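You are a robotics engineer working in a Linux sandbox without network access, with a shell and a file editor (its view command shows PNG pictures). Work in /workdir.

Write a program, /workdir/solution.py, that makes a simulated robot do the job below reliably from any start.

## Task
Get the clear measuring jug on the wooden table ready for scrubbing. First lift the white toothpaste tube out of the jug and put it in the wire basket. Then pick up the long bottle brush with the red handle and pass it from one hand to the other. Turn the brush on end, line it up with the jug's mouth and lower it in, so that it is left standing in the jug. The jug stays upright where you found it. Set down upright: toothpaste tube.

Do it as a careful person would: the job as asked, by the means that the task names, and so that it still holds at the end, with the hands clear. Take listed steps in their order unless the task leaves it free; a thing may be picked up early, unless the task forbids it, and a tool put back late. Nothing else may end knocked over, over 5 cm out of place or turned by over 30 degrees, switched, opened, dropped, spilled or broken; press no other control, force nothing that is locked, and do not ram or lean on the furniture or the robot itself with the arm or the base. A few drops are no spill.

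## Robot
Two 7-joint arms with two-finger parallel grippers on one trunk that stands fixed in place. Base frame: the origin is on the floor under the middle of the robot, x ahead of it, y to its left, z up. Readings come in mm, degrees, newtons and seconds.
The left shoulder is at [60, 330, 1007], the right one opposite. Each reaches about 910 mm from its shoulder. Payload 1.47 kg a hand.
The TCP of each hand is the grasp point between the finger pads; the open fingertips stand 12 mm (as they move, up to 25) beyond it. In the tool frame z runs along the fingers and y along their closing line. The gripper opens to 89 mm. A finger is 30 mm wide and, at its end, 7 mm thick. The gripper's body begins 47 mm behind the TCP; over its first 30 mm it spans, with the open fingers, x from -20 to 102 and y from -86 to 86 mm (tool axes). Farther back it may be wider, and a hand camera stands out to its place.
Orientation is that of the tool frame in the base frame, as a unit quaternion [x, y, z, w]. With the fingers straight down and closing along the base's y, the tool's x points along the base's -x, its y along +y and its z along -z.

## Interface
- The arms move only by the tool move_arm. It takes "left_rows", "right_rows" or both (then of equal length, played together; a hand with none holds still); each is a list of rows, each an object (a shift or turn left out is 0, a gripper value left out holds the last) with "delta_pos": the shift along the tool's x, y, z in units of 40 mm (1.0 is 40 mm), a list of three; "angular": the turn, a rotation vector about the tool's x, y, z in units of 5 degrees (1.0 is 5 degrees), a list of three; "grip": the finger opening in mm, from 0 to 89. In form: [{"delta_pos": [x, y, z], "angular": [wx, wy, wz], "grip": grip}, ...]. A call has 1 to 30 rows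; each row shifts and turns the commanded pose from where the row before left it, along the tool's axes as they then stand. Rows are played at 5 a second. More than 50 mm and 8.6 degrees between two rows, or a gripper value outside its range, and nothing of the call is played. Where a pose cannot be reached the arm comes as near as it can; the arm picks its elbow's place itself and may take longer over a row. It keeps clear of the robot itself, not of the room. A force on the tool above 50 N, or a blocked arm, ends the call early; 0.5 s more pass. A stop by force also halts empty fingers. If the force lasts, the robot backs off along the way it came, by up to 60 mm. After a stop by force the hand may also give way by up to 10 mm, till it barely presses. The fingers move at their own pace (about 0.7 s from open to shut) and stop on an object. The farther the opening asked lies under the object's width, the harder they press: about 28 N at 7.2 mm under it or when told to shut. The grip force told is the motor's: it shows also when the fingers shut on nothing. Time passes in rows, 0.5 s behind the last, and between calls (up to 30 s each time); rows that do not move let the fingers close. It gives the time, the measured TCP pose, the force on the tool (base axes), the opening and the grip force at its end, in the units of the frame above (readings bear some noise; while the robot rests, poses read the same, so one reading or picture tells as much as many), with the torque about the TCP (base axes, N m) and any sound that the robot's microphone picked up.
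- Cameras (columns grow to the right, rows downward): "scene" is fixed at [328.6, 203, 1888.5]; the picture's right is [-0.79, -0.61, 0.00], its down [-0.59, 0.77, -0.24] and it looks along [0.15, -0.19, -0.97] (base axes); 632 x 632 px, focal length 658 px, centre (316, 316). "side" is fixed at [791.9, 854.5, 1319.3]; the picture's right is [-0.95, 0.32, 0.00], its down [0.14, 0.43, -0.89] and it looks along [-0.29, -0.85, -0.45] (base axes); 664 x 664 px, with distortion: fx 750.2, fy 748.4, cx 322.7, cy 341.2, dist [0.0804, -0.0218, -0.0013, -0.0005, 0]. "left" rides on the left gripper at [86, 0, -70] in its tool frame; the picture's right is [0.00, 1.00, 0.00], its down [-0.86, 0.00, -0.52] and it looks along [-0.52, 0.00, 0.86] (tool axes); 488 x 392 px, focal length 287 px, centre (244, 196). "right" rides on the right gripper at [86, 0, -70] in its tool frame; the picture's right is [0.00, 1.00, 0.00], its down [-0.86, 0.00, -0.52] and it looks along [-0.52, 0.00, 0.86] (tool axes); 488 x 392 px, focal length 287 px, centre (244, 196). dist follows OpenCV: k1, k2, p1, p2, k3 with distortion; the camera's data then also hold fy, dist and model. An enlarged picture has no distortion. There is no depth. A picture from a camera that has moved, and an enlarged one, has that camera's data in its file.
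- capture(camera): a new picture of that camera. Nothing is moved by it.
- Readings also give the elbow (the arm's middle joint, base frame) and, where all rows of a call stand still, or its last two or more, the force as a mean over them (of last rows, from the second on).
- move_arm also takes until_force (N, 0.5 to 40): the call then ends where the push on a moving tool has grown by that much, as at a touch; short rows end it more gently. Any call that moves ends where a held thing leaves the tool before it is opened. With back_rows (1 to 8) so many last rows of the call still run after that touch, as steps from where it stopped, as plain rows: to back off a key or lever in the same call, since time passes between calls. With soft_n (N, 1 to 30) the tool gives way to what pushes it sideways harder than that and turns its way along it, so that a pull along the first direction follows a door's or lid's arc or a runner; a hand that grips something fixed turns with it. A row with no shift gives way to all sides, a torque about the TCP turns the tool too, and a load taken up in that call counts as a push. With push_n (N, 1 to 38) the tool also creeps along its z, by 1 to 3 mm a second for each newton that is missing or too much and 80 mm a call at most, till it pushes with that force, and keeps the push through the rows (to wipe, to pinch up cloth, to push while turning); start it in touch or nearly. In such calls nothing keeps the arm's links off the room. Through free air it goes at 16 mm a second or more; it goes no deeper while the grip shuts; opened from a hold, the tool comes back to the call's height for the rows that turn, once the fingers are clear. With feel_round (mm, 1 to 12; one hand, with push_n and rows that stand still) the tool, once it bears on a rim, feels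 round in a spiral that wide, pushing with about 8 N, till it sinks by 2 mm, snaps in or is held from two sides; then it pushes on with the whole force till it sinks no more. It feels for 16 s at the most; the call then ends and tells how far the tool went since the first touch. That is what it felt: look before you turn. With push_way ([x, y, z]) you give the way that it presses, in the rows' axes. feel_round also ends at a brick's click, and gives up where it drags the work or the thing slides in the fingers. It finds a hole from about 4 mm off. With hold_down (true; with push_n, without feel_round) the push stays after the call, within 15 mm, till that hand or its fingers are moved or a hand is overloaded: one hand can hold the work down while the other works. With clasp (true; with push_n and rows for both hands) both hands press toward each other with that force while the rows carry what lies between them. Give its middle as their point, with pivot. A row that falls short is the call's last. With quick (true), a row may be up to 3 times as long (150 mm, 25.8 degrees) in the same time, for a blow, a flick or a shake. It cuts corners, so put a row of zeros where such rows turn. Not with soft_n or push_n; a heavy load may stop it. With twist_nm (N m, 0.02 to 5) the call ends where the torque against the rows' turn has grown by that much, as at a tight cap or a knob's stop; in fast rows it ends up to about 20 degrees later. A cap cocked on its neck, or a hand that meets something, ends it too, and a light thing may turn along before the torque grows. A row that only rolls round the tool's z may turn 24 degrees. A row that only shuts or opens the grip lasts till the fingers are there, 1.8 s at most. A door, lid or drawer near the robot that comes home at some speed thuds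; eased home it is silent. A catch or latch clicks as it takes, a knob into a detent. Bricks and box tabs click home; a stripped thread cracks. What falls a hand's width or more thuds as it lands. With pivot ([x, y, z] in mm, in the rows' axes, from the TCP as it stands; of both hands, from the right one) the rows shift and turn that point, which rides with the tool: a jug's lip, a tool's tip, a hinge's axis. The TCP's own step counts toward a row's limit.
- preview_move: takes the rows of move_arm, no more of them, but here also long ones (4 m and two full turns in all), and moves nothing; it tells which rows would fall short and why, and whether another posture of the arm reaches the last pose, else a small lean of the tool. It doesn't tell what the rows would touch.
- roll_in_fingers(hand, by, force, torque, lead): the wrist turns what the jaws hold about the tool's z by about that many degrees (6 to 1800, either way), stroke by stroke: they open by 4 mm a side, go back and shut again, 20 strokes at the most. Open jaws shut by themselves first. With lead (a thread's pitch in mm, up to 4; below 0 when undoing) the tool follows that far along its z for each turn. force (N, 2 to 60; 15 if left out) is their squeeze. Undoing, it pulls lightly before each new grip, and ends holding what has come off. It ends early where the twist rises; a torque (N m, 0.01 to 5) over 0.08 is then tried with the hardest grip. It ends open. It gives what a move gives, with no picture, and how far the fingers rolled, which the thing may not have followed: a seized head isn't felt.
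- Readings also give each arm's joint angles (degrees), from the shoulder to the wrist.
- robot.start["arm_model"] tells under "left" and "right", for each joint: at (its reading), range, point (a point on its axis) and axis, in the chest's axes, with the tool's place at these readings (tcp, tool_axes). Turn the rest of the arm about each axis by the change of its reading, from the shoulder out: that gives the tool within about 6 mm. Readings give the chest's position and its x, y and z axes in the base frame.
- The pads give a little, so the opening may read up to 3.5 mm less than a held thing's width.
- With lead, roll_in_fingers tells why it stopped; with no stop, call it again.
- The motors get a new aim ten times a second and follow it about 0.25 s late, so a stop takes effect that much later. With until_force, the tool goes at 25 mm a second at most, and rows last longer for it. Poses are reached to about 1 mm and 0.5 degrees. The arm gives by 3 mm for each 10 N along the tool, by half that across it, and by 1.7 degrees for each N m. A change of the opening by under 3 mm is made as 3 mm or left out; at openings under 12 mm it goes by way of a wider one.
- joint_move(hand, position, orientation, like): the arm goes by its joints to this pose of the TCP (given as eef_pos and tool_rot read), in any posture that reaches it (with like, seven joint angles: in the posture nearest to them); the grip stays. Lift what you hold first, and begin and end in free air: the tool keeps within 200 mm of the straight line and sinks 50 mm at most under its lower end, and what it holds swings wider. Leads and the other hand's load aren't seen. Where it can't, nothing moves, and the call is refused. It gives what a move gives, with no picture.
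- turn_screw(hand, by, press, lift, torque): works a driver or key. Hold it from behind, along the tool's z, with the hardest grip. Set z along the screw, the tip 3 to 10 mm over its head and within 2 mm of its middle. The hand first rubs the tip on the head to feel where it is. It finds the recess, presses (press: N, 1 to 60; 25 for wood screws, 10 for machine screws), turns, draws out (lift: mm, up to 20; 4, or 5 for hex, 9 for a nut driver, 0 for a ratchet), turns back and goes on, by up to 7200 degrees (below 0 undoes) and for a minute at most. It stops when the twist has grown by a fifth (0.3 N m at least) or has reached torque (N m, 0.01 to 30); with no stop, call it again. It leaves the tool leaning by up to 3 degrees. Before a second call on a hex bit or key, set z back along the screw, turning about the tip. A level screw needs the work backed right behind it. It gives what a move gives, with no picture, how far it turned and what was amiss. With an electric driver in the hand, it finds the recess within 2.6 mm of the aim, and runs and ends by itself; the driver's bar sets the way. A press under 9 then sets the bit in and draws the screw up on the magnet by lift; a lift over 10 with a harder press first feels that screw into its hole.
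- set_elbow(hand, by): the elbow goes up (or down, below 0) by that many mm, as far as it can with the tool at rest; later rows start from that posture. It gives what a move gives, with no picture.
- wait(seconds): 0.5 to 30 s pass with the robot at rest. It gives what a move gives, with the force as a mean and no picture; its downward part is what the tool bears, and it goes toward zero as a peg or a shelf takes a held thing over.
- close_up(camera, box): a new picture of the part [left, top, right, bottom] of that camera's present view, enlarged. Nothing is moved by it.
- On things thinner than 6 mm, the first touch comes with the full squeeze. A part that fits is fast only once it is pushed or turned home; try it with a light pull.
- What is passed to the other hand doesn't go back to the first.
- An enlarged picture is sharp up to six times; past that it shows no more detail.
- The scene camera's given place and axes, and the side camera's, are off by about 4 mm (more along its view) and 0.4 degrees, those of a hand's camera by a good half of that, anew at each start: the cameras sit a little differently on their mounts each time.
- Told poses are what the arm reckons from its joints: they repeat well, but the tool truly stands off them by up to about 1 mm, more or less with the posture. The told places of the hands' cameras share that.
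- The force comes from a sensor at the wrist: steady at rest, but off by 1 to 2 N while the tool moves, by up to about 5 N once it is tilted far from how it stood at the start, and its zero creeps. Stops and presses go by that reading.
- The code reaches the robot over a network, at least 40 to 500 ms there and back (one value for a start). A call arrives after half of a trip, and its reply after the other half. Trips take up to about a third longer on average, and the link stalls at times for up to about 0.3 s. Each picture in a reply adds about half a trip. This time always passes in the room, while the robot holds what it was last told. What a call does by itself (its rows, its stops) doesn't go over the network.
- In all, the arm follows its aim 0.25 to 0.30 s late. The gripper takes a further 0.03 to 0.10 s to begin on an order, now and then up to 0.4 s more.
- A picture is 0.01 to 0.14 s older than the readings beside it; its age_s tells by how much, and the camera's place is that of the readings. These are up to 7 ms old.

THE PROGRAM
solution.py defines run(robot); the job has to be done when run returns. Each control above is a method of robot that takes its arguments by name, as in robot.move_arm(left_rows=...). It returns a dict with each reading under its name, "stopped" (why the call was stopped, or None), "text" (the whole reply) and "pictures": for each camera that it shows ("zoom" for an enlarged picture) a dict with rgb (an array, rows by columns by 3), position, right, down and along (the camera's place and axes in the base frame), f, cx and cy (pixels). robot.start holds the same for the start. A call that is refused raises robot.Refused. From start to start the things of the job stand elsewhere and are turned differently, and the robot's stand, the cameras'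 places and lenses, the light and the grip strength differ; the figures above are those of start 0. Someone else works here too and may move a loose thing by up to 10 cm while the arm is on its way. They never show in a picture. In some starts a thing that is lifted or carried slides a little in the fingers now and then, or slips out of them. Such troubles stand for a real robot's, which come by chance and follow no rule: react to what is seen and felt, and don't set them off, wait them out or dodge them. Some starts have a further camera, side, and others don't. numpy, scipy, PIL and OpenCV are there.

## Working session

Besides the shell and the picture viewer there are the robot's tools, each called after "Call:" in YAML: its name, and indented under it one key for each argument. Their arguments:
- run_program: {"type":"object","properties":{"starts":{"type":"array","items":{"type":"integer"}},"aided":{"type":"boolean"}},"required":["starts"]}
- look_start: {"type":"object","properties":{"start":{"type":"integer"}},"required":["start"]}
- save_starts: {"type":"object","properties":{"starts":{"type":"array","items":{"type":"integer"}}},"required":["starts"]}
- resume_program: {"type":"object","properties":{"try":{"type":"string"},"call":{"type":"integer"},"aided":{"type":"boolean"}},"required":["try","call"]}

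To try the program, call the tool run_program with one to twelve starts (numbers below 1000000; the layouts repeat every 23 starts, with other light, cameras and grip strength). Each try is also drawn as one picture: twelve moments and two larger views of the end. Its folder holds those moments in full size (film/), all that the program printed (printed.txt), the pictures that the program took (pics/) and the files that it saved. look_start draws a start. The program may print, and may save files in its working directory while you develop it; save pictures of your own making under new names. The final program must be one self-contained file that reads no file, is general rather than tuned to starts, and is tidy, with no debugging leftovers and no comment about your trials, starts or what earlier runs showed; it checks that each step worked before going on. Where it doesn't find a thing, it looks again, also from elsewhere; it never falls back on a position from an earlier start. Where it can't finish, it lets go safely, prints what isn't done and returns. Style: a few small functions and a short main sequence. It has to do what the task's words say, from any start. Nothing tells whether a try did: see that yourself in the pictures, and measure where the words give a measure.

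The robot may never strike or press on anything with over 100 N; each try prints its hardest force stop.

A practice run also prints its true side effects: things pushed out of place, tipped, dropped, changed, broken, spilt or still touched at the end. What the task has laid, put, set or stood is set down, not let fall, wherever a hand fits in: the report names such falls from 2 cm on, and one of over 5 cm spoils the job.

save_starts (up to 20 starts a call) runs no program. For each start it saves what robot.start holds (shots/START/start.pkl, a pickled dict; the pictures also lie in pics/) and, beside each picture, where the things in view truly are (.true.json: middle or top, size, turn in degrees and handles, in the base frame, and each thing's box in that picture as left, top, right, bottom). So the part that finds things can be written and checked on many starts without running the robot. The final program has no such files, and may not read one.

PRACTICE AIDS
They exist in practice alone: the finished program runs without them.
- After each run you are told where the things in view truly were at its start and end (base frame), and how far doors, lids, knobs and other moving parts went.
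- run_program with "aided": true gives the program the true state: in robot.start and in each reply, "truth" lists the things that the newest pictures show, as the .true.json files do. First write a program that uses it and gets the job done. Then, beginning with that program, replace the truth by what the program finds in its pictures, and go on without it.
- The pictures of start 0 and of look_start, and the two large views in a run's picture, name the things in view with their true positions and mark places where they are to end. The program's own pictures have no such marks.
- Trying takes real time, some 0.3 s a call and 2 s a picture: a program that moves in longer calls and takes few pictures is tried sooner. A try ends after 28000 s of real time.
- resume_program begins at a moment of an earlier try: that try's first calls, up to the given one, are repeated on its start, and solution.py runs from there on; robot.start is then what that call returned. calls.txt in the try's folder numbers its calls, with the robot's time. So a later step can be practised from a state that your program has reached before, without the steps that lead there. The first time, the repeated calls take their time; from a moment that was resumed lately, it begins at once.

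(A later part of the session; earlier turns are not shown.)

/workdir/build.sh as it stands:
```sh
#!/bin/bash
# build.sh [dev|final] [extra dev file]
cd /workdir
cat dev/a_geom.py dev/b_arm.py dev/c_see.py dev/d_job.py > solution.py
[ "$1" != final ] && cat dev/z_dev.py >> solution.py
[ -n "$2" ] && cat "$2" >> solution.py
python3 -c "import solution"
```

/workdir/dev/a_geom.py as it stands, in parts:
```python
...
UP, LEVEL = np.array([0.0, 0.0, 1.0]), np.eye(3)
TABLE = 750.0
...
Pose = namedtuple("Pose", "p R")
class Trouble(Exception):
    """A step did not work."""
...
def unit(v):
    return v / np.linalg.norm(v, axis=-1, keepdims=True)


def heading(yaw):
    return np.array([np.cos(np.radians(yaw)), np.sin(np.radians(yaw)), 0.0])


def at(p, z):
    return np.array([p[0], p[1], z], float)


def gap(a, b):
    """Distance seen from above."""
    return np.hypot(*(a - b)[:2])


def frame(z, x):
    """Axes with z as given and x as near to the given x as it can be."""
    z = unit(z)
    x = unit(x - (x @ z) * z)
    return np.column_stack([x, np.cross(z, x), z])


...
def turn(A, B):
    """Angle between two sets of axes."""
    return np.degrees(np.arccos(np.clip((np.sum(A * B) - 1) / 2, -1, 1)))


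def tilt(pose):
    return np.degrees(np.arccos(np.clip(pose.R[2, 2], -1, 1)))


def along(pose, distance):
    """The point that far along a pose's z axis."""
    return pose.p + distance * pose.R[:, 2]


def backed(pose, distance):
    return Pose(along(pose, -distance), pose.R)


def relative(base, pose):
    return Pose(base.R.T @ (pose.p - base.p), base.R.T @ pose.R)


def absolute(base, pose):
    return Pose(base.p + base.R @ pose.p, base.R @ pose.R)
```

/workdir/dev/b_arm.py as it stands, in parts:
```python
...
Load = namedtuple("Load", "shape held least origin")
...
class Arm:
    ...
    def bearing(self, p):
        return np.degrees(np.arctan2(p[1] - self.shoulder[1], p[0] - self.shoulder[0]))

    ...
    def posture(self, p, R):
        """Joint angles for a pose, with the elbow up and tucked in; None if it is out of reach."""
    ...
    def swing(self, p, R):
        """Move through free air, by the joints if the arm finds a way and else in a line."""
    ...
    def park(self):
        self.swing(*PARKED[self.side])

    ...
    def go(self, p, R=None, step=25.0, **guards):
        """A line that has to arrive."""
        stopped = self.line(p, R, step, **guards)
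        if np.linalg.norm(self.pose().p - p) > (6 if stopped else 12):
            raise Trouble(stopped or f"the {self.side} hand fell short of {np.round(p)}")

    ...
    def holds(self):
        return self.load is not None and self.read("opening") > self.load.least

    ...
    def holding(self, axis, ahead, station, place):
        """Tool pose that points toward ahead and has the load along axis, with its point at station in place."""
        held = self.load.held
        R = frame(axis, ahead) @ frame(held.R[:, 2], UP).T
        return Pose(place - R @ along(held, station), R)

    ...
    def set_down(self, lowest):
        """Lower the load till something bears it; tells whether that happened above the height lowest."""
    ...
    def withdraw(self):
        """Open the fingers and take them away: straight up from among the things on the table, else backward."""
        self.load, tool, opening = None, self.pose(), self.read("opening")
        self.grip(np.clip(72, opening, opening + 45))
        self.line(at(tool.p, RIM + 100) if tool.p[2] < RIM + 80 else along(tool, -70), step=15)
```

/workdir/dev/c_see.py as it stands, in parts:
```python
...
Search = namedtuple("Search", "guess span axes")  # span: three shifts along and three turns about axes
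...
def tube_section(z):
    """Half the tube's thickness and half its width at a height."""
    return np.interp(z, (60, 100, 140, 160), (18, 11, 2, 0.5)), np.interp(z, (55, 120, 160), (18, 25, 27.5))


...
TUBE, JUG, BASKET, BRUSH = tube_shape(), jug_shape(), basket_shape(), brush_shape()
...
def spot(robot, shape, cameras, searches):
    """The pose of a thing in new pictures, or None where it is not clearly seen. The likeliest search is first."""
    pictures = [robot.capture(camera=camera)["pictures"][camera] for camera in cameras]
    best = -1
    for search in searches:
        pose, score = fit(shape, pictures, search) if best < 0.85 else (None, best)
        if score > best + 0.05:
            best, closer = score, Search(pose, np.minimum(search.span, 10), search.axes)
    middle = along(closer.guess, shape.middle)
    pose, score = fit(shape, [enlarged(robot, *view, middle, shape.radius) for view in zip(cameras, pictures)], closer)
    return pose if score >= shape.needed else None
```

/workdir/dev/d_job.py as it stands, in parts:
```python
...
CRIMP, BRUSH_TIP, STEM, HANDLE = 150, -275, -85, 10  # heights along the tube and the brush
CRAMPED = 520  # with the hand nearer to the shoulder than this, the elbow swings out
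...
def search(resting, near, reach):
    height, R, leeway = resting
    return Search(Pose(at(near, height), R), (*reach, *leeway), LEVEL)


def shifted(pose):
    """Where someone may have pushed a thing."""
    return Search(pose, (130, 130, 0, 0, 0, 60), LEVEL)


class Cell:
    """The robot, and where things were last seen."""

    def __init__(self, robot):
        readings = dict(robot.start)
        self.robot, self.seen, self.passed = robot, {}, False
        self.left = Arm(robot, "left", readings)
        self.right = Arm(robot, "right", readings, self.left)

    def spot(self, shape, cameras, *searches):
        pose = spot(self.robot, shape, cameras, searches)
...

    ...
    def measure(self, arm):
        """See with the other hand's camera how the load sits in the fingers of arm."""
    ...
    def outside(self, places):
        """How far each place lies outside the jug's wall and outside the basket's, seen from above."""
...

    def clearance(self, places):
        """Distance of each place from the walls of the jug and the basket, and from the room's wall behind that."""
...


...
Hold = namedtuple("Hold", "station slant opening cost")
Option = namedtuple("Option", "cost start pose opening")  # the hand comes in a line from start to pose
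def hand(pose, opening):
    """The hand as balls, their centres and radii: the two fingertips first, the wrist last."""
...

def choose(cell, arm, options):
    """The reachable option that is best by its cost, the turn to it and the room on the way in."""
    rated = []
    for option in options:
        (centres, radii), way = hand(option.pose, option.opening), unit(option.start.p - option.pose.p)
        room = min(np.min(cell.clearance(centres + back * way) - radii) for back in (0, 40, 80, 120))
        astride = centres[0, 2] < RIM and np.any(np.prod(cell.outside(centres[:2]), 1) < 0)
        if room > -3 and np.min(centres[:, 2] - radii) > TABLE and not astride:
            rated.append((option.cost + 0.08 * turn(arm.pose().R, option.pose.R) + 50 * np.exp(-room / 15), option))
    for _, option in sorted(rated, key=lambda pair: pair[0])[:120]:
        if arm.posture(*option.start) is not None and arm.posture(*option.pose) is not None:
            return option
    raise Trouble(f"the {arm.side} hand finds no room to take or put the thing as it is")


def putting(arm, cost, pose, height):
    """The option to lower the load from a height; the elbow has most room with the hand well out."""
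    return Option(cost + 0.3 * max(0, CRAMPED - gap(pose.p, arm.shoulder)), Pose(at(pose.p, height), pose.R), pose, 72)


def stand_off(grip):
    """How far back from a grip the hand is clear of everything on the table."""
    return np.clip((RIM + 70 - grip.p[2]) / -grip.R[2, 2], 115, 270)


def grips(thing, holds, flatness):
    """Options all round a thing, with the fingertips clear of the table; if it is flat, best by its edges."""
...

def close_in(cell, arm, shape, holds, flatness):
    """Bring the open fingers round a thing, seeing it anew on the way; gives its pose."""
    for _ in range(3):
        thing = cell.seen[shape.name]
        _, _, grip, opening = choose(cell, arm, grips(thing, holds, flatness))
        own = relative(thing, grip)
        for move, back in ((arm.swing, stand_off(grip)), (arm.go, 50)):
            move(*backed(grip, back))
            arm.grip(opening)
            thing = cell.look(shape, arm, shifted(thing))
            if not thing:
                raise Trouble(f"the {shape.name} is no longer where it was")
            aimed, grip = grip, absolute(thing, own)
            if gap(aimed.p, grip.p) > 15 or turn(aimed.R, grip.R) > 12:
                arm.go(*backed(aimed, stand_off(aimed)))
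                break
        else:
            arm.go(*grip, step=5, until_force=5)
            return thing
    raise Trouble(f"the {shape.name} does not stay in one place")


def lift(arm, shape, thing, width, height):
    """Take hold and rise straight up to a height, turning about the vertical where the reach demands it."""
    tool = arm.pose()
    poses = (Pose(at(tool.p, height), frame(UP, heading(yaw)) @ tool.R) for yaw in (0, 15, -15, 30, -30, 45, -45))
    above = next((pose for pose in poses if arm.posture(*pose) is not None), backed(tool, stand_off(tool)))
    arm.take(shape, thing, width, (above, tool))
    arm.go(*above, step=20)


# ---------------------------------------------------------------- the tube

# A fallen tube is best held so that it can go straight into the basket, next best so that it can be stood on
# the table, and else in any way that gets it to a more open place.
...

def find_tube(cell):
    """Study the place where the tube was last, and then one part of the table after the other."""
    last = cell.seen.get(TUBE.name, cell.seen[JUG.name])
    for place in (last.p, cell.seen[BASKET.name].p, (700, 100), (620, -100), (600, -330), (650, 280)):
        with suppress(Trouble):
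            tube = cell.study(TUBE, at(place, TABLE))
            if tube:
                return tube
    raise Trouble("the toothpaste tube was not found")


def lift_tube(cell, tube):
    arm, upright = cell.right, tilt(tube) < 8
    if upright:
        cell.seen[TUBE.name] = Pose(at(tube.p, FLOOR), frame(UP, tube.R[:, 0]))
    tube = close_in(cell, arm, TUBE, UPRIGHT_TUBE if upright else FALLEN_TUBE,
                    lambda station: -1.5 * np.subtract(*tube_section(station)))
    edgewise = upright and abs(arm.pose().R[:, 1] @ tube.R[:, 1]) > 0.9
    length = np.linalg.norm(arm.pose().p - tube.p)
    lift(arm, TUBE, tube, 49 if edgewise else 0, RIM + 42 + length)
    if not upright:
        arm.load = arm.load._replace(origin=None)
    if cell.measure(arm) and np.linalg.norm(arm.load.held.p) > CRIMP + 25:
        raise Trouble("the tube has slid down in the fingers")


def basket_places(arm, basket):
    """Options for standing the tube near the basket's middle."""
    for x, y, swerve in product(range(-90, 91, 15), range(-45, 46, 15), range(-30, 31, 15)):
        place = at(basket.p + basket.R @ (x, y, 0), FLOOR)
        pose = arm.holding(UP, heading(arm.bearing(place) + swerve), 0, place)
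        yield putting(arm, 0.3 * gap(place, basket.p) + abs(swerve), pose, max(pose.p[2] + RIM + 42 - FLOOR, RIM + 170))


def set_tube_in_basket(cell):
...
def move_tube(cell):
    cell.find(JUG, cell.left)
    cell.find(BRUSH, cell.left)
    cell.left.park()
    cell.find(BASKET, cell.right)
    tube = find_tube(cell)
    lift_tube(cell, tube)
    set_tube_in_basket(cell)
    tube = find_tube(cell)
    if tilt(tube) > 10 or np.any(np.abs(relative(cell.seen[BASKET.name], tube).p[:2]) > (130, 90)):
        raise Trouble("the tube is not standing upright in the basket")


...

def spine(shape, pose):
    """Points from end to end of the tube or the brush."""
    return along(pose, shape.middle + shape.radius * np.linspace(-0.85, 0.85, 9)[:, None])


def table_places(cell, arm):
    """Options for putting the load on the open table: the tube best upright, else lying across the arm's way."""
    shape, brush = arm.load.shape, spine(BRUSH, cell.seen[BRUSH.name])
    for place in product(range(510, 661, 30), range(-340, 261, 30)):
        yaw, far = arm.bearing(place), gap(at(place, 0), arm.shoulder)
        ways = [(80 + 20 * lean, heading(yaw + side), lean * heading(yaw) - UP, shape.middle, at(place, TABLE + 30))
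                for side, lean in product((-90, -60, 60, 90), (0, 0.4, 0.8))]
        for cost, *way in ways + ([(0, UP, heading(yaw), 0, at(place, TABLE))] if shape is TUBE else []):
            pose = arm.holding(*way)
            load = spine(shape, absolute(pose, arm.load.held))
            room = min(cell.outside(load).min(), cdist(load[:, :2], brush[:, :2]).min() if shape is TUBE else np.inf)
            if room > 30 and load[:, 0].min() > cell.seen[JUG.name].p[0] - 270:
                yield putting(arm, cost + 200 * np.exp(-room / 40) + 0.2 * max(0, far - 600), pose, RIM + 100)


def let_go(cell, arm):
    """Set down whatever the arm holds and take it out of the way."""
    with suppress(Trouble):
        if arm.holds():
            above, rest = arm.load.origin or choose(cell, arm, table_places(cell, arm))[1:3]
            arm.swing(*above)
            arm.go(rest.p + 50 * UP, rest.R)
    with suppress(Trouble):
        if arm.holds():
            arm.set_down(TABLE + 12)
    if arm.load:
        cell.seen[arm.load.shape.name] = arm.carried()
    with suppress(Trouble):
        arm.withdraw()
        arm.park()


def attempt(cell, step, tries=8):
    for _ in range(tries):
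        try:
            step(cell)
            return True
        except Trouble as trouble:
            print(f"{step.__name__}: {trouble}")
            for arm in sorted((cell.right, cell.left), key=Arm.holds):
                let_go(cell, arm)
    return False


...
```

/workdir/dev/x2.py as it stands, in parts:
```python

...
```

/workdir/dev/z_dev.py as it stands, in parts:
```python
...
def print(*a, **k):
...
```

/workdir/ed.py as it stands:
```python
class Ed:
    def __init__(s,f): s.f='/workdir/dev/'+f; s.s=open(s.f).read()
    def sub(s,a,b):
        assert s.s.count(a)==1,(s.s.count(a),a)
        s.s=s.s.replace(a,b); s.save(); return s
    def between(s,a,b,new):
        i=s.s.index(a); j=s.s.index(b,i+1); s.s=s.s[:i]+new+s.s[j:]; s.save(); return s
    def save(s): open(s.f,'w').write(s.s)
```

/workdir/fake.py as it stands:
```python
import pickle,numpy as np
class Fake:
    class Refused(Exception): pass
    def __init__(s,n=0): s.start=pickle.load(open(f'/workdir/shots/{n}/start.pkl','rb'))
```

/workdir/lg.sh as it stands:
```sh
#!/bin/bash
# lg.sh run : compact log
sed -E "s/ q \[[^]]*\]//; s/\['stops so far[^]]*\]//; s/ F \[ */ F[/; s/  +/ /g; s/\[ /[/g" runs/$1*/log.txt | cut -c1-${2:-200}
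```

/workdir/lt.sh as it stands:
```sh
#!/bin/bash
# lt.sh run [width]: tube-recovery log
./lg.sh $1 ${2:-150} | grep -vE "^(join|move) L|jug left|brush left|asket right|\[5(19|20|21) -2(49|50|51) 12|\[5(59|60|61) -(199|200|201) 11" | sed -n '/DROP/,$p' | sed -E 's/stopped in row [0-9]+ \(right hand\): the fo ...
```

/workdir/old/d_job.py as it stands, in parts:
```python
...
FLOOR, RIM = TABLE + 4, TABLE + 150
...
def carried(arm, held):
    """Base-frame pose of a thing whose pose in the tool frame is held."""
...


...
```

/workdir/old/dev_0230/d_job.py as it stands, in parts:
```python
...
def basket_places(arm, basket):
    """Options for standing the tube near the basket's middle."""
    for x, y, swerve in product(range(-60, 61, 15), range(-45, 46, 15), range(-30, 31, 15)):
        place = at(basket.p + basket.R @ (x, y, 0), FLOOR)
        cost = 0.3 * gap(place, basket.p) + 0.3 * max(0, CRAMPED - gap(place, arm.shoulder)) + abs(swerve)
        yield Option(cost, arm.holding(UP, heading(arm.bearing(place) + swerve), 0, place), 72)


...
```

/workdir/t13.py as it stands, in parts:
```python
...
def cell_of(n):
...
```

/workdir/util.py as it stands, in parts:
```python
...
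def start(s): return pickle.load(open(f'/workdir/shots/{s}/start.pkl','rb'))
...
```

```bash
cd /workdir && grep -h "scene" runs/02[0-3]*/log.txt | grep SPOT | grep -v tube | cut -c1-120 | head; echo; grep -h -E "SPOT.* brush (left|right) " runs/023*/log.txt | awk '{print $5}' | tr '\n' ' '; echo; ./lg.sh 023_start12 130 | grep -E -A3 -B3 "SPOT#(1[1-9]) " | head -40
```

```text
SPOT#45 brush scene t231 0.91/0.96 ok p [485  63 762] tilt 94 (true 99) err [ 8 -4 -1] 5deg
SPOT#21 brush scene t190 0.77/0.75 ok p [513 282 762] tilt 94 (true 99) err [-12   8  -1] 5deg

0.66/0.75 0.70/0.70 0.66/0.66 0.74/0.74 0.73/0.76 0.71/0.73 0.84/0.93 0.75/0.75 0.73/0.73 0.71/0.71 0.74/0.78 0.86/0.92 0.72/0.72 0.71/0.71 0.86/0.93 0.72/0.72 0.32/0.33 0.64/0.64 0.67/0.67 0.63/0.63 0.74/0.74 0.84/0.82 0.86/0.83 0.74/0.83 0.75/0.75 0.67/0.68 0.78/0.78 0.79/0.77 0.81/0.91 0.74/0.74 0.71/0.71 0.78/0.78 0.82/0.82 0.92/0.96 0.74/0.74 0.58/0.58 0.75/0.75 0.56/0.56 0.91/0.96 0.75/0.75 0.59/0.59 0.92/0.97 0.78/0.78 0.71/0.71 0.85/0.85 0.81/0.81 0.89/0.89 0.78/0.92 0.69/0.69 0.58/0.58 0.80/0.80 0.71/0.73 
join R t100 [569 -354 1087] y-3 p34 F[-0.1 0.2 -1.4] op 55.6 22.4 out146 
join L t103 [472 -93 1140] y-70 p-5 F[0.4 0.2 0.2] op 88.8 0.1 out0 
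SPOT#10 asket left+right t103 0.38/0.38/0.39 ok p [573 -367 750] tilt 0 (true 0) err [1 -4 0] 1deg
SPOT#11 tube left t103 0.72/0.72 ok p [578 -354 931] tilt 2 (true 1) err [3 0 1] 3deg
wait R t110 [569 -354 1087] y-3 p34 F[-0.2 -0.1 -1.9] op 55.6 21.6 out142 
move R t118 [570 -354 968] y-3 p34 F[0.1 -0.2 -1.1] op 55.6 21.7 out139 
move R t122 [570 -354 912] y-3 p34 F[-0.6 0. -0.7] op 55.6 21.9 out147 stopped in row 16 (right hand): the force on the tool chang
--
move R t127 [570 -354 1001] y-3 p34 F[-0.3 0.2 -0.2] op 71.6 0.0 out144 
join R t129 [539 -352 1101] y-3 p45 F[-0.4 0.3 -0.1] op 71.6 0.0 out137 
join L t130 [480 -82 1140] y-70 p-5 F[0.4 -0.2 0.6] op 88.8 0.2 out0 
SPOT#12 tube left+right t130 0.68/0.70/0.72 ok p [577 -361 754] tilt 0 (true 0) err [4 -7 0] 1deg
join L t140 [429 471 1200] y-20 p50 F[-0.1 -0.2 0.3] op 88.8 0.3 out0 
join R t142 [560 -200 1150] y15 p45 F[-0.3 0.4 -0.1] op 71.6 0.0 out141 
join L t145 [480 260 1200] y-5 p48 F[0.5 -0.2 0.3] op 88.8 0.1 out0 
SPOT#13 jug left t145 0.54/0.54/0.57 ok p [733 97 750] tilt 0 (true 0) err [3 4 0] 0deg
SPOT#14 brush left t145 0.86/0.92 ok p [578 257 762] tilt 94 (true 100) err [4 2 -1] 5deg
CHOSE cost 2 room 58 [580. 173. 778.] z [0.2 -7.8 -99.7] x [2.5 -99.7 7.8] 0.2s
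join L t153 [579 188 970] y-89 p86 F[0.1 -0.4 0.6] op 88.8 0.0 out0 
move L t154 [579 188 970] y-88 p86 F[0.2 -0.2 0.8] op 34.4 0.1 out0 
SPOT#15 brush left t154 0.72/0.72 ok p [579 253 762] tilt 94 (true 100) err [5 -2 -1] 5deg
move L t157 [580 173 828] y-88 p86 F[0.5 -0.3 0.5] op 34.4 0.1 out0 
SPOT#16 brush left t157 0.71/0.71 ok p [578 252 762] tilt 94 (true 100) err [4 -3 -1] 5deg
move L t161 [580 168 779] y-90 p85 F[0.3 -0.2 0.4] op 34.4 0.1 out0 
move L t163 [580 168 779] y-90 p85 F[0.4 -0.1 0.7] op 3.1 24.6 out0 
move L t165 [579 169 859] y-89 p86 F[0. -0.1 0.6] op 0.0 21.1 out0 stopped in row 5 (left hand): the held thing left the tool; the
--
move L t174 [579 169 1000] y-90 p86 F[0.3 -0.2 0.5] op 45.1 0.1 out0 
join L t176 [429 470 1200] y-20 p50 F[0. -0.3 0.4] op 45.1 0.0 out0 
join L t178 [480 260 1200] y-5 p48 F[0.3 0.1 0.7] op 45.1 0.0 out0 
SPOT#17 jug left t178 0.55/0.55/0.56 ok p [733 97 750] tilt 0 (true 0) err [3 4 0] 0deg
SPOT#18 brush left t178 0.86/0.93 ok p [578 257 762] tilt 94 (true 100) err [3 2 -1] 5deg
CHOSE cost 2 room 60 [575. 173. 778.] z [-0.3 -7.8 -99.7] x [-3.9 -99.6 7.8] 0.2s
join L t185 [575 188 970] y-93 p86 F[0.2 -0.4 0.4] op 45.1 0.0 out0 
move L t187 [575 188 970] y-93 p86 F[0.2 0.1 0.6] op 34.0 0.1 out0 
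SPOT#19 brush left t187 0.72/0.72 ok p [579 253 762] tilt 94 (true 100) err [4 -2 -1] 5deg
move L t190 [575 172 828] y-91 p85 F[0. -0.1 0.5] op 34.0 0.1 out0 
SPOT#20 brush left t190 0.32/0.33 NONE p [532 270 762] tilt 94 (true 99) err [7 -4 -1] 6deg
SPOT#21 brush scene t190 0.77/0.75 ok p [513 282 762] tilt 94 (true 99) err [-12 8 -1] 5deg
```

```bash
cd /workdir && python3 - <<'EOF'
from ed import Ed
d=Ed('d_job.py')
d.between('def shifted(pose)','class Cell','''def shifted(pose, twist=60):
    """Where someone may have pushed a thing."""
    return Search(pose, (130, 130, 0, 0, 0, twist), LEVEL)


''')
d.between('def putting(','def stand_off','''def putting(arm, cost, pose):
    """The option to lower the load from above the jug's height; the elbow has most room with the hand well out."""
    above = Pose(at(pose.p, max(pose.p[2] + 188, RIM + 100)), pose.R)
    return Option(cost + 0.3 * max(0, CRAMPED - gap(pose.p, arm.shoulder)), above, pose, 72)


''')
d.between('def close_in(','def lift(','''def close_in(cell, arm, shape, holds, flatness):
    """Bring the open fingers round a thing, seeing it anew on the way; gives its pose."""
    for _ in range(3):
        thing = cell.seen[shape.name]
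        _, _, grip, opening = choose(cell, arm, grips(thing, holds, flatness))
        own = relative(thing, grip)
        for move, back, twist in ((arm.swing, stand_off(grip), 60), (arm.go, 50, 0)):
            move(*backed(grip, back))
            arm.grip(opening)
            thing = cell.spot(shape._replace(needed=0.4), [arm.side], shifted(thing, twist))
            aimed, grip = grip, thing and absolute(thing, own)
            if not thing or gap(aimed.p, grip.p) > 15 or turn(aimed.R, grip.R) > 12:
                arm.go(*backed(aimed, stand_off(aimed)))
                break
        else:
            arm.go(*grip, step=5, until_force=5)
            return thing
    raise Trouble(f"the {shape.name} is not where it was")


''')
s=d.s
i=s.index('def spine(');j=s.index('def attempt(')
d.s=s[:i]+s[j:]
d.sub('# ---------------------------------------------------------------- the tube','''def spine(shape, pose):
    """Points from end to end of the tube or the brush."""
    return along(pose, shape.middle + shape.radius * np.linspace(-0.85, 0.85, 9)[:, None])


def table_places(cell, arm):
    """Options for putting the load on the open table: the tube upright or with its cap away, the brush across."""
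    shape, brush = arm.load.shape, spine(BRUSH, cell.seen[BRUSH.name])
    sides = range(120, 241, 30) if shape is TUBE else (-90, -60, 60, 90)
    for place in product(range(510, 661, 30), range(-340, 261, 30)):
        yaw, far = arm.bearing(place), max(0, gap(at(place, 0), arm.shoulder) - 600)
        ways = [(0, UP, heading(yaw), 0, at(place, TABLE))] if shape is TUBE else []
        ways += [(150 + 20 * lean, heading(yaw + side), lean * heading(yaw) - UP, shape.middle, at(place, TABLE + 30))
                 for side, lean in product(sides, (0, 0.4, 0.8))]
        for cost, *way in ways:
            pose = arm.holding(*way)
            load = spine(shape, absolute(pose, arm.load.held))
            room = min(cell.outside(load).min(), cdist(load[:, :2], brush[:, :2]).min() if shape is TUBE else np.inf)
            if room > 30 and load[:, 0].min() > cell.seen[JUG.name].p[0] - 270:
                yield putting(arm, cost + 200 * np.exp(-room / 40) + 0.2 * far, pose)


def let_go(cell, arm):
    """Set down whatever the arm holds, where it came from or on the open table, and take the arm out of the way."""
    with suppress(Trouble):
        if arm.holds():
            above, rest = arm.load.origin or choose(cell, arm, table_places(cell, arm))[1:3]
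            arm.swing(*above)
            arm.go(rest.p + 50 * UP, rest.R)
    with suppress(Trouble):
        if arm.holds():
            arm.set_down(TABLE + 12)
    if arm.load:
        cell.seen[arm.load.shape.name] = arm.carried()
    with suppress(Trouble):
        arm.withdraw()
        arm.park()


# ---------------------------------------------------------------- the tube''')
d.between('# A fallen tube is best held','def find_tube','''# A fallen tube is best held so that it can be stood on the table, else in any way that gets it to an open place.
UPRIGHT_TUBE = [Hold(CRIMP, 35, 72, 0)]
FALLEN_TUBE = [Hold(station, slant, 72 if station > 80 else 58, cost) for heights, slants, cost in (
    ((150,), (35, 55, 80), 0), ((130,), (45, 65, 110, 135), 5), ((45, 70, 95), (28,), 10), ((70, 95), (140,), 25),
    ((25, 45, 70, 95), (-20, -5, 12, 160, 175, 195), 100)) for station, slant in product(heights, slants)]


''')
d.between('def lift_tube(','def basket_places','''def lift_tube(cell, holds):
    arm = cell.right
    tube = close_in(cell, arm, TUBE, holds, lambda station: -1.5 * np.subtract(*tube_section(station)))
    edgewise = holds is UPRIGHT_TUBE and abs(arm.pose().R[:, 1] @ tube.R[:, 1]) > 0.9
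    lift(arm, TUBE, tube, 49 if edgewise else 0, RIM + 42 + np.linalg.norm(arm.pose().p - tube.p))


def fetch_tube(cell):
    """Lift the standing tube by its crimp; one that has fallen is first stood up on the open table."""
    arm = cell.right
    for _ in range(4):
        tube = find_tube(cell)
        if tilt(tube) < 8:
            break
        lift_tube(cell, FALLEN_TUBE)
        arm.load = arm.load._replace(origin=None)
        let_go(cell, arm)
    else:
        raise Trouble("the fallen tube could not be stood up")
    cell.seen[TUBE.name] = Pose(at(tube.p, FLOOR), frame(UP, tube.R[:, 0]))
    lift_tube(cell, UPRIGHT_TUBE)
    if cell.measure(arm) and np.linalg.norm(arm.load.held.p) > CRIMP + 25:
        raise Trouble("the tube has slid down in the fingers")


''')
d.sub("range(-90, 91, 15), range(-45, 46, 15)","range(-60, 61, 15), range(-45, 46, 15)")
d.sub("abs(swerve), pose, max(pose.p[2] + RIM + 42 - FLOOR, RIM + 170))","abs(swerve), pose)")
d.sub('''    tube = find_tube(cell)
    lift_tube(cell, tube)
    set_tube_in_basket(cell)''','''    fetch_tube(cell)
    set_tube_in_basket(cell)''')
c=Ed('c_see.py')
c.sub("best, closer = score, Search(pose, np.minimum(search.span, 10), search.axes)","best, closer = score, Search(pose, np.minimum(search.span, leeway), search.axes)")
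c.sub("    best = -1\n","    best, leeway = -1, [shape.radius / 6] * 2 + [10] * 4\n")
EOF
./build.sh dev dev/x2.py
cat > t16.py <<'EOF'
# offline: can a fallen tube be got upright (kinematics and room only)?
from t13 import *
rng=np.random.default_rng(int(sys.argv[1]))
flat=lambda station: -1.5 * np.subtract(*tube_section(station))
def pose(cap,yaw,tl): return Pose(cap,frame(np.sin(np.radians(tl))*heading(yaw)+np.cos(np.radians(tl))*UP,UP-0.01))
def sample(c,kind):
    B,J=c.seen['basket'],c.seen['jug']
    while True:
        yaw=rng.uniform(0,360)
        if kind=='jug':
            tl=rng.uniform(15,28);cap=at(J.p-heading(yaw)*(146*np.tan(np.radians(tl))-50),760);t=pose(cap,yaw,tl)
            return Pose(t.p,t.R@frame(UP,heading(rng.normal(0,25))))
        if kind=='lean':
            cap=at(B.p+B.R@(rng.uniform(-115,115),rng.uniform(-75,75),0),768);d=next(s for s in range(0,400,3) if c.outside(np.array([cap+s*heading(yaw)+k*25*heading(yaw+90) for k in (-1,1)]))[1].max()>-6)
            if not 45<d<150: continue
            return pose(cap,yaw,np.degrees(np.arcsin(d/163)))
        if kind=='flat': t=pose(at(B.p+B.R@(rng.uniform(-120,120),rng.uniform(-80,80),0),774),yaw,96)
        else: t=pose(at(J.p+rng.uniform(0,1)*(B.p-J.p)+rng.normal(0,50,3),770),yaw,96)
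        P=np.array([t.p+t.R@(0,k*w,s) for s,w in ((0,18),(80,20),(163,27)) for k in (-1,1)]);o=c.outside(P)
        if (o[1].max()<-9 if kind=='flat' else o.min()>0): return t
for kind in sys.argv[2].split(','):
    out=[]
    for k in range(int(sys.argv[3])):
        n=rng.integers(23);c=cell_of(n);a=c.right;t=sample(c,kind);s=''
        for step in range(4):
            try: o=choose(c,a,grips(t,FALLEN_TUBE,flat))
            except Trouble: s+='NOGRIP';break
            cen,r=hand(o.pose,o.opening);room=np.min(c.clearance(cen)-r)
            held=relative(o.pose,t);a.load=Load(TUBE,held,0,None)
            s+='g%.0f'%room if step==0 else 'g'
            try: o=choose(c,a,table_places(c,a))
            except Trouble: s+='NOPLACE';break
            t=absolute(o.pose,held)
            if tilt(t)<3:
                try: choose(c,a,grips(Pose(at(t.p,754),frame(UP,t.R[:,0])),UPRIGHT_TUBE,flat));s+='U'
                except Trouble: s+='UNOGRIP'
                break
            t=pose(at(t.p,770),np.degrees(np.arctan2(t.R[1,2],t.R[0,2])),96);s+='L'
        out.append('%d:%s'%(n,s))
    print(kind,' '.join(out),flush=True)
EOF
export OMP_NUM_THREADS=1; (python3 t16.py 0 flat,jug 30 > v/o1.txt 2>&1 &); time python3 t16.py 1 lean,table 30; sleep 15; cat v/o1.txt
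```

```text
lean 10:g3U 11:g13U 10:g10U 18:g23U 2:g0U 22:g14U 1:g-3U 3:g4U 9:g-3U 19:g-0U 13:g5U 13:g9U 20:g0U 19:g4U 17:g-1U 4:g-2U 1:g9U 18:g10U 7:g-2U 1:g26U 11:g3U 15:g21U 13:g21U 8:g5U 16:g8U 17:g2U 18:g-3U 12:g17U 21:g13U 5:g12U
table 11:g17U 17:g25LgU 16:g84U 14:g124U 15:g-1LgLgLgL 18:g23LgLgLgL 18:g76U 17:g43LgU 17:g26LgU 7:NOGRIP 22:g13LgLgLgL 2:g61U 3:g25LgU 8:g1LgLgLgL 14:g2U 2:g42U 3:g51U 6:NOGRIP 19:g27LgU 12:NOGRIP 9:NOGRIP 3:g38U 5:g27U 0:g34LgU 8:g12LgU 8:g-2LgU 12:g17U 17:g62U 7:g26U 22:g97U
flat 19:g28LgU 14:g18LgLgLgL 0:g33LgU 15:g32LgLgLgL 5:g6LgU 7:g28LgU 8:NOGRIP 18:g24LgLgLgL 5:g31LgU 5:g31LgU 1:g38LgU 12:g22LgU 16:NOGRIP 13:g15LgLgLgL 21:g16LgU 13:g17LgLgLgL 2:g21LgLgLgL 16:g25LgU 21:g26LgLgLgL 1:g8LgU 18:g15LgLgLgL 3:g34LgLgU 14:g25LgLgLgL 7:g34LgU 12:g4LgU 17:NOGRIP 19:g22LgLgU 6:g38LgU 18:g29LgLgLgL 16:g23LgU
real	1m11.997s
user	1m11.335s
sys	0m0.104s
```

```bash
cd /workdir && cat > t17.py <<'EOF'
from t13 import *
flat=lambda station: -1.5 * np.subtract(*tube_section(station))
def pose(cap,yaw,tl): return Pose(cap,frame(np.sin(np.radians(tl))*heading(yaw)+np.cos(np.radians(tl))*UP,UP-0.01))
for n in (14,15,18,13,2,21,22,8):
    c=cell_of(n);a=c.right
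    a.load=load(TUBE,45,-5)
    o=choose(c,a,table_places(c,a));t=absolute(o.pose,a.load.held);yaw=np.degrees(np.arctan2(t.R[1,2],t.R[0,2]))
    t=pose(at(t.p,770),yaw,96)
    print(n,'cap',t.p,'yaw %.0f cost %.0f'%(yaw,o.cost),'basket',c.seen['basket'].p[:2],'jug',c.seen['jug'].p[:2])
    for h in [h for h in FALLEN_TUBE if 10<=h.cost<100]:
        o=min(grips(t,[h],flat),key=lambda o:o.cost,default=None)
        if not o: print('   ',h,'none');continue
        cen,r=hand(o.pose,o.opening);cl=c.clearance(cen)-r
        print('   ',h[:2],'cost %.0f room %.0f ball %d low %.0f'%(o.cost,cl.min(),cl.argmin(),(cen[:,2]-r).min()),a.posture(*o.pose) is not None,a.posture(*o.start) is not None)
EOF
python3 t17.py
```

```text
14 cap [648.   4. 770.] yaw -150 cost 209 basket [ 653. -263.] jug [730.  93.]
    (45, 28) cost 27 room 10 ball 18 low 758 True True
    (70, 28) cost 27 room -2 ball 18 low 758 True True
    (95, 28) cost 27 room -17 ball 13 low 758 True True
    (70, 140) cost 47 room -5 ball 12 low 758 True True
    (95, 140) cost 47 room -12 ball 12 low 758 True True
15 cap [537. 166. 770.] yaw -108 cost 164 basket [ 551. -227.] jug [730.  58.]
    (45, 28) cost 27 room -7 ball 24 low 758 True True
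    (70, 28) cost 27 room -20 ball 24 low 758 True True
    (95, 28) cost 27 room -21 ball 24 low 758 True True
    (70, 140) cost 47 room -48 ball 24 low 758 True True
    (95, 140) cost 47 room -45 ball 24 low 758 True True
18 cap [544. 103. 770.] yaw -112 cost 176 basket [ 577. -270.] jug [730. 123.]
    (45, 28) cost 27 room -11 ball 24 low 758 True True
    (70, 28) cost 27 room -20 ball 24 low 758 True True
    (95, 28) cost 27 room -22 ball 24 low 758 True True
    (70, 140) cost 47 room -68 ball 24 low 758 True True
    (95, 140) cost 47 room -47 ball 24 low 758 True True
13 cap [ 706. -263.  770.] yaw -121 cost 171 basket [ 535. -164.] jug [730. 185.]
    (45, 28) cost 27 room -71 ball 24 low 758 True True
    (70, 28) cost 27 room -94 ball 24 low 758 True True
    (95, 28) cost 27 room -117 ball 24 low 758 True True
    (70, 140) cost 47 room -125 ball 24 low 758 True True
    (95, 140) cost 47 room -149 ball 24 low 758 True True
2 cap [646.  38. 770.] yaw -148 cost 223 basket [ 536. -222.] jug [730. 119.]
    (45, 28) cost 27 room -13 ball 24 low 758 True True
    (70, 28) cost 27 room -18 ball 24 low 758 True False
    (95, 28) cost 27 room -21 ball 24 low 758 True True
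    (70, 140) cost 47 room -62 ball 24 low 758 True True
    (95, 140) cost 47 room -44 ball 24 low 758 True True
21 cap [524. 168. 770.] yaw -79 cost 179 basket [ 582. -205.] jug [780.  97.]
    (45, 28) cost 27 room -20 ball 24 low 758 True True
    (70, 28) cost 27 room -20 ball 24 low 758 True True
    (95, 28) cost 27 room -7 ball 24 low 758 True True
    (70, 140) cost 47 room -18 ball 24 low 758 True True
    (95, 140) cost 47 room -27 ball 19 low 758 True True
22 cap [524. 168. 770.] yaw -80 cost 170 basket [ 590. -290.] jug [780.  43.]
    (45, 28) cost 27 room -7 ball 24 low 758 True True
    (70, 28) cost 27 room -20 ball 24 low 758 True True
    (95, 28) cost 27 room -21 ball 24 low 758 True True
    (70, 140) cost 47 room -49 ball 24 low 758 True True
    (95, 140) cost 47 room -23 ball 24 low 758 True True
8 cap [540. 135. 770.] yaw -110 cost 176 basket [ 506. -266.] jug [730.   2.]
    (45, 28) cost 27 room -19 ball 24 low 758 True True
    (70, 28) cost 27 room -22 ball 24 low 758 True True
    (95, 28) cost 27 room -12 ball 24 low 758 True True
    (70, 140) cost 47 room -31 ball 24 low 758 True True
    (95, 140) cost 47 room -42 ball 24 low 758 True True
```

```bash
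cd /workdir && python3 - <<'EOF'
from ed import Ed
d=Ed('d_job.py')
d.between('FALLEN_TUBE = ','def find_tube','''FALLEN_TUBE = [Hold(station, slant, 72 if station > 80 else 58, cost) for heights, slants, cost in (
    ((150,), (35, 55, 80), 0), ((130,), (45, 65, 110, 135), 5),
    ((45,), (28,), 10), ((70,), (22,), 10), ((90,), (14,), 20), ((70, 95), (140,), 25),
    ((25, 45, 70, 95), (-20, -5, 12, 160, 175, 195), 100)) for station, slant in product(heights, slants)]


''')
d.sub('''            load = spine(shape, absolute(pose, arm.load.held))
            room = min(cell.outside(load).min(), cdist(load[:, :2], brush[:, :2]).min() if shape is TUBE else np.inf)
''','''            thing = absolute(pose, arm.load.held)
            load = spine(shape, thing)
            room = cell.outside(load).min()
            if shape is TUBE:  # keep off the brush, and leave room beyond the crimp for the wrist at the next grip
                room = min(room, cdist(load[:, :2], brush[:, :2]).min(), cell.outside(along(thing, 250)[None]).min())
''')
EOF
export OMP_NUM_THREADS=1; (python3 t16.py 0 flat,jug 30 > v/o1.txt 2>&1 &); time python3 t16.py 1 lean,table 30; sleep 25; cat v/o1.txt
```

```text
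lean 10:g7U 11:g13U 10:g10U 18:g25U 2:g0U 22:g14U 1:g-3U 3:g4U 9:g-3U 19:g-0U 13:g2U 13:g10U 20:g0U 19:g4U 17:g-1U 4:g-2U 1:g9U 18:g-2U 7:g-2U 1:g26U 11:g3U 15:g15U 13:g21U 8:g5U 16:g8U 17:g2U 18:g-3U 12:g16U 21:g13U 5:g12U
table 11:g9U 17:g25LgU 16:g68U 14:g95U 15:g-1LgU 18:g23LgU 18:g56U 17:g43LgU 17:g26LgU 7:NOGRIP 22:g13LgU 2:g50U 3:g25LgU 8:g1NOPLACE 14:g2U 2:g41U 3:g38U 6:NOGRIP 19:g27LgU 12:NOGRIP 9:NOGRIP 3:g18U 5:g28U 0:g34LgU 8:g12LgU 8:g-2LgU 12:g22U 17:g56U 7:g26U 22:g68U
flat 19:g28LgU 14:g18LgLgLgL 0:g33LgU 15:g32LgU 5:g6LgU 7:g28LgU 8:NOGRIP 18:g24LgU 5:g31LgU 5:g11U 1:g38LgU 12:g22LgU 16:NOGRIP 13:g15LgLgLgL 21:g19U 13:g17LgLgLgL 2:g21LgLgLgL 16:g25LgU 21:g26LgU 1:g8LgU 18:g15LgU 3:g34LgU 14:g25LgLgLgL 7:g22U 12:g4LgU 17:NOGRIP 19:g22LgU 6:g38LgU 18:g29LgU 16:g23LgU
jug 16:g-3U 4:NOGRIP 3:g-3U 18:g-3U 16:g-3U 18:g-1U 18:g-2U 8:g-1U 11:g3U 7:g-2U 12:g-2U 22:g-2U 12:g14U 0:g-2U 0:NOGRIP 11:g-2U 13:NOGRIP 11:g-0U 5:g14U 17:g-0U 6:g-1U 19:g2U 1:g-0U 17:g-1U 2:g-2U 6:g-2U 17:g-2U 5:g9U 17:g-1U 14:g-2U
real	1m12.969s
user	1m12.375s
sys	0m0.098s
```

```bash
cd /workdir && sed -i 's/for n in (14,15,18,13,2,21,22,8)/for n in (14,13,2,8)/; s/,.jug.,c.seen\[.jug.\].p\[:2\])/,"jug",c.seen["jug"].p[:2],"brush",spine(BRUSH,c.seen["brush"])[[0,-1],:2].ravel())/' t17.py && python3 t17.py
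```

```text
14 cap [648.   4. 770.] yaw -150 cost 209 basket [ 653. -263.] jug [730.  93.] brush [578. 342. 538.  26.]
    (45, 28) cost 27 room 10 ball 18 low 758 True True
    (70, 22) cost 24 room 5 ball 13 low 758 True True
    (90, 14) cost 30 room -6 ball 13 low 758 True True
    (70, 140) cost 47 room -5 ball 12 low 758 True True
    (95, 140) cost 47 room -12 ball 12 low 758 True True
13 cap [ 706. -263.  770.] yaw -121 cost 171 basket [ 535. -164.] jug [730. 185.] brush [446. 322. 765. 331.]
    (45, 28) cost 27 room -71 ball 24 low 758 True True
    (70, 22) cost 24 room -76 ball 24 low 758 True True
    (90, 14) cost 30 room -67 ball 24 low 758 True True
    (70, 140) cost 47 room -125 ball 24 low 758 True True
    (95, 140) cost 47 room -149 ball 24 low 758 True True
2 cap [646.  38. 770.] yaw -148 cost 233 basket [ 536. -222.] jug [730. 119.] brush [537. 300. 486. -15.]
    (45, 28) cost 27 room -13 ball 24 low 758 True True
    (70, 22) cost 24 room 4 ball 24 low 758 True True
    (90, 14) cost 30 room 10 ball 13 low 758 True True
    (70, 140) cost 47 room -62 ball 24 low 758 True True
    (95, 140) cost 47 room -44 ball 24 low 758 True True
8 cap [613.  73. 770.] yaw -144 cost 205 basket [ 506. -266.] jug [730.   2.] brush [446. 112. 509. 424.]
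    (45, 28) cost 27 room -3 ball 24 low 758 True True
    (70, 22) cost 24 room 11 ball 24 low 758 True True
    (90, 14) cost 30 room 33 ball 24 low 758 True True
    (70, 140) cost 47 room -33 ball 24 low 758 True True
    (95, 140) cost 47 room -10 ball 24 low 758 True True
```

```bash
cd /workdir && python3 - <<'EOF'
from ed import Ed
d=Ed('d_job.py')
d.between('def choose(','def putting(','''def room_for(cell, pose, way, opening):
    """How clear of all walls the hand stays as it comes to a pose from that way; no wall may get between its tips."""
    centres, radii = hand(pose, opening)
    astride = centres[0, 2] < RIM and np.any(np.prod(cell.outside(centres[:2]), 1) < 0)
    if astride or np.min(centres[:, 2] - radii) < TABLE:
        return -np.inf
    return min(np.min(cell.clearance(centres + back * unit(way)) - radii) for back in (0, 40, 80, 120))


def choose(cell, arm, options):
    """The reachable option that is best by its cost, the turn to it and the room for the hand."""
    rated = []
    for option in options:
        room = room_for(cell, option.pose, option.start.p - option.pose.p, option.opening)
        if room > -3:
            rated.append((option.cost + 0.08 * turn(arm.pose().R, option.pose.R) + 50 * np.exp(-room / 15), option))
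    for _, option in sorted(rated, key=lambda pair: pair[0])[:120]:
        if arm.posture(*option.start) is not None and arm.posture(*option.pose) is not None:
            return option
    raise Trouble(f"the {arm.side} hand finds no room to take or put the thing as it is")


''')
d.between('def table_places(','def let_go(','''def room_on_table(cell, shape, thing):
    """Free space round a thing put down there; the tube also needs it beside the brush and for the next grip."""
    places = spine(shape, thing)
    room = min(cell.outside(places).min(), places[:, 0].min() - cell.seen[JUG.name].p[0] + 300)
    if shape is TUBE:
        room = min(room, cdist(places[:, :2], spine(BRUSH, cell.seen[BRUSH.name])[:, :2]).min() - 15)
    if shape is TUBE and tilt(thing) > 45 and room > 30:
        back = UP + 0.5 * thing.R[:, 2]
        room = min(room, 25 + room_for(cell, Pose(along(thing, 70) + 10 * UP, frame(-back, thing.R[:, 2])), back, 58))
    return room


def table_places(cell, arm):
    """Options for putting the load on the open table: the tube upright or with its cap away, the brush across."""
    shape = arm.load.shape
    sides = range(90, 271, 30) if shape is TUBE else (-90, -60, 60, 90)
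    for place in product(range(480, 661, 30), range(-340, 261, 30)):
        yaw, far = arm.bearing(place), max(0, gap(at(place, 0), arm.shoulder) - 600)
        ways = [(0, UP, heading(yaw), 0, at(place, TABLE))] if shape is TUBE else []
        ways += [(150 + 20 * lean, heading(yaw + side), lean * heading(yaw) - UP, shape.middle, at(place, TABLE + 30))
                 for side, lean in product(sides, (0, 0.4, 0.8))]
        for cost, *way in ways:
            pose = arm.holding(*way)
            room = room_on_table(cell, shape, absolute(pose, arm.load.held))
            if room > 30:
                yield putting(arm, cost + 200 * np.exp(-room / 40) + 0.2 * far, pose)


''')
d.sub("range(90, 271, 30)","range(120, 241, 20)")
EOF
export OMP_NUM_THREADS=1; (python3 t16.py 0 flat 30 > v/o1.txt 2>&1 &); time python3 t16.py 1 lean,table 30; sleep 15; cat v/o1.txt
```

```text
lean 10:g7U 11:g13U 10:g10U 18:g25U 2:g0U 22:g14U 1:g-3U 3:g4U 9:g-3U 19:g-0U 13:g2U 13:g10U 20:g0U 19:g4U 17:g-1U 4:g-2U 1:g9U 18:g-2U 7:g-2U 1:g26U 11:g3U 15:g15U 13:g21U 8:g5U 16:g8U 17:g2U 18:g-3U 12:g16U 21:g13U 5:g12U
table 11:g9U 17:g25LgU 16:g68U 14:g95U 15:g-1LgU 18:g23LgU 18:g56U 17:g43LgU 17:g26LgU 7:NOGRIP 22:g13LgU 2:g50U 3:g25LgU 8:g1NOPLACE 14:g2U 2:g41U 3:g38U 6:NOGRIP 19:g27LgU 12:NOGRIP 9:NOGRIP 3:g18U 5:g28U 0:g34LgU 8:g12LgU 8:g-2LgU 12:g22U 17:g56U 7:g26U 22:g68U
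flat 19:g28LgU 14:g18LgU 0:g33LgU 15:g32LgU 5:g6LgU 7:g28LgU 8:NOGRIP 18:g24LgU 5:g31LgU 5:g11U 1:g38LgU 12:g22LgU 16:NOGRIP 13:g15LgU 21:g19U 13:g17LgU 2:g21LgU 16:g25LgU 21:g26LgU 1:g8LgU 18:g15LgU 3:g34LgU 14:g25LgU 7:g22U 12:g4LgU 17:NOGRIP 19:g22LgU 6:g38LgU 18:g29LgU 16:g23LgU
real	1m36.725s
user	1m36.543s
sys	0m0.096s
```

```bash
cd /workdir && ./build.sh dev dev/x2.py
```

```text
(no output)
```

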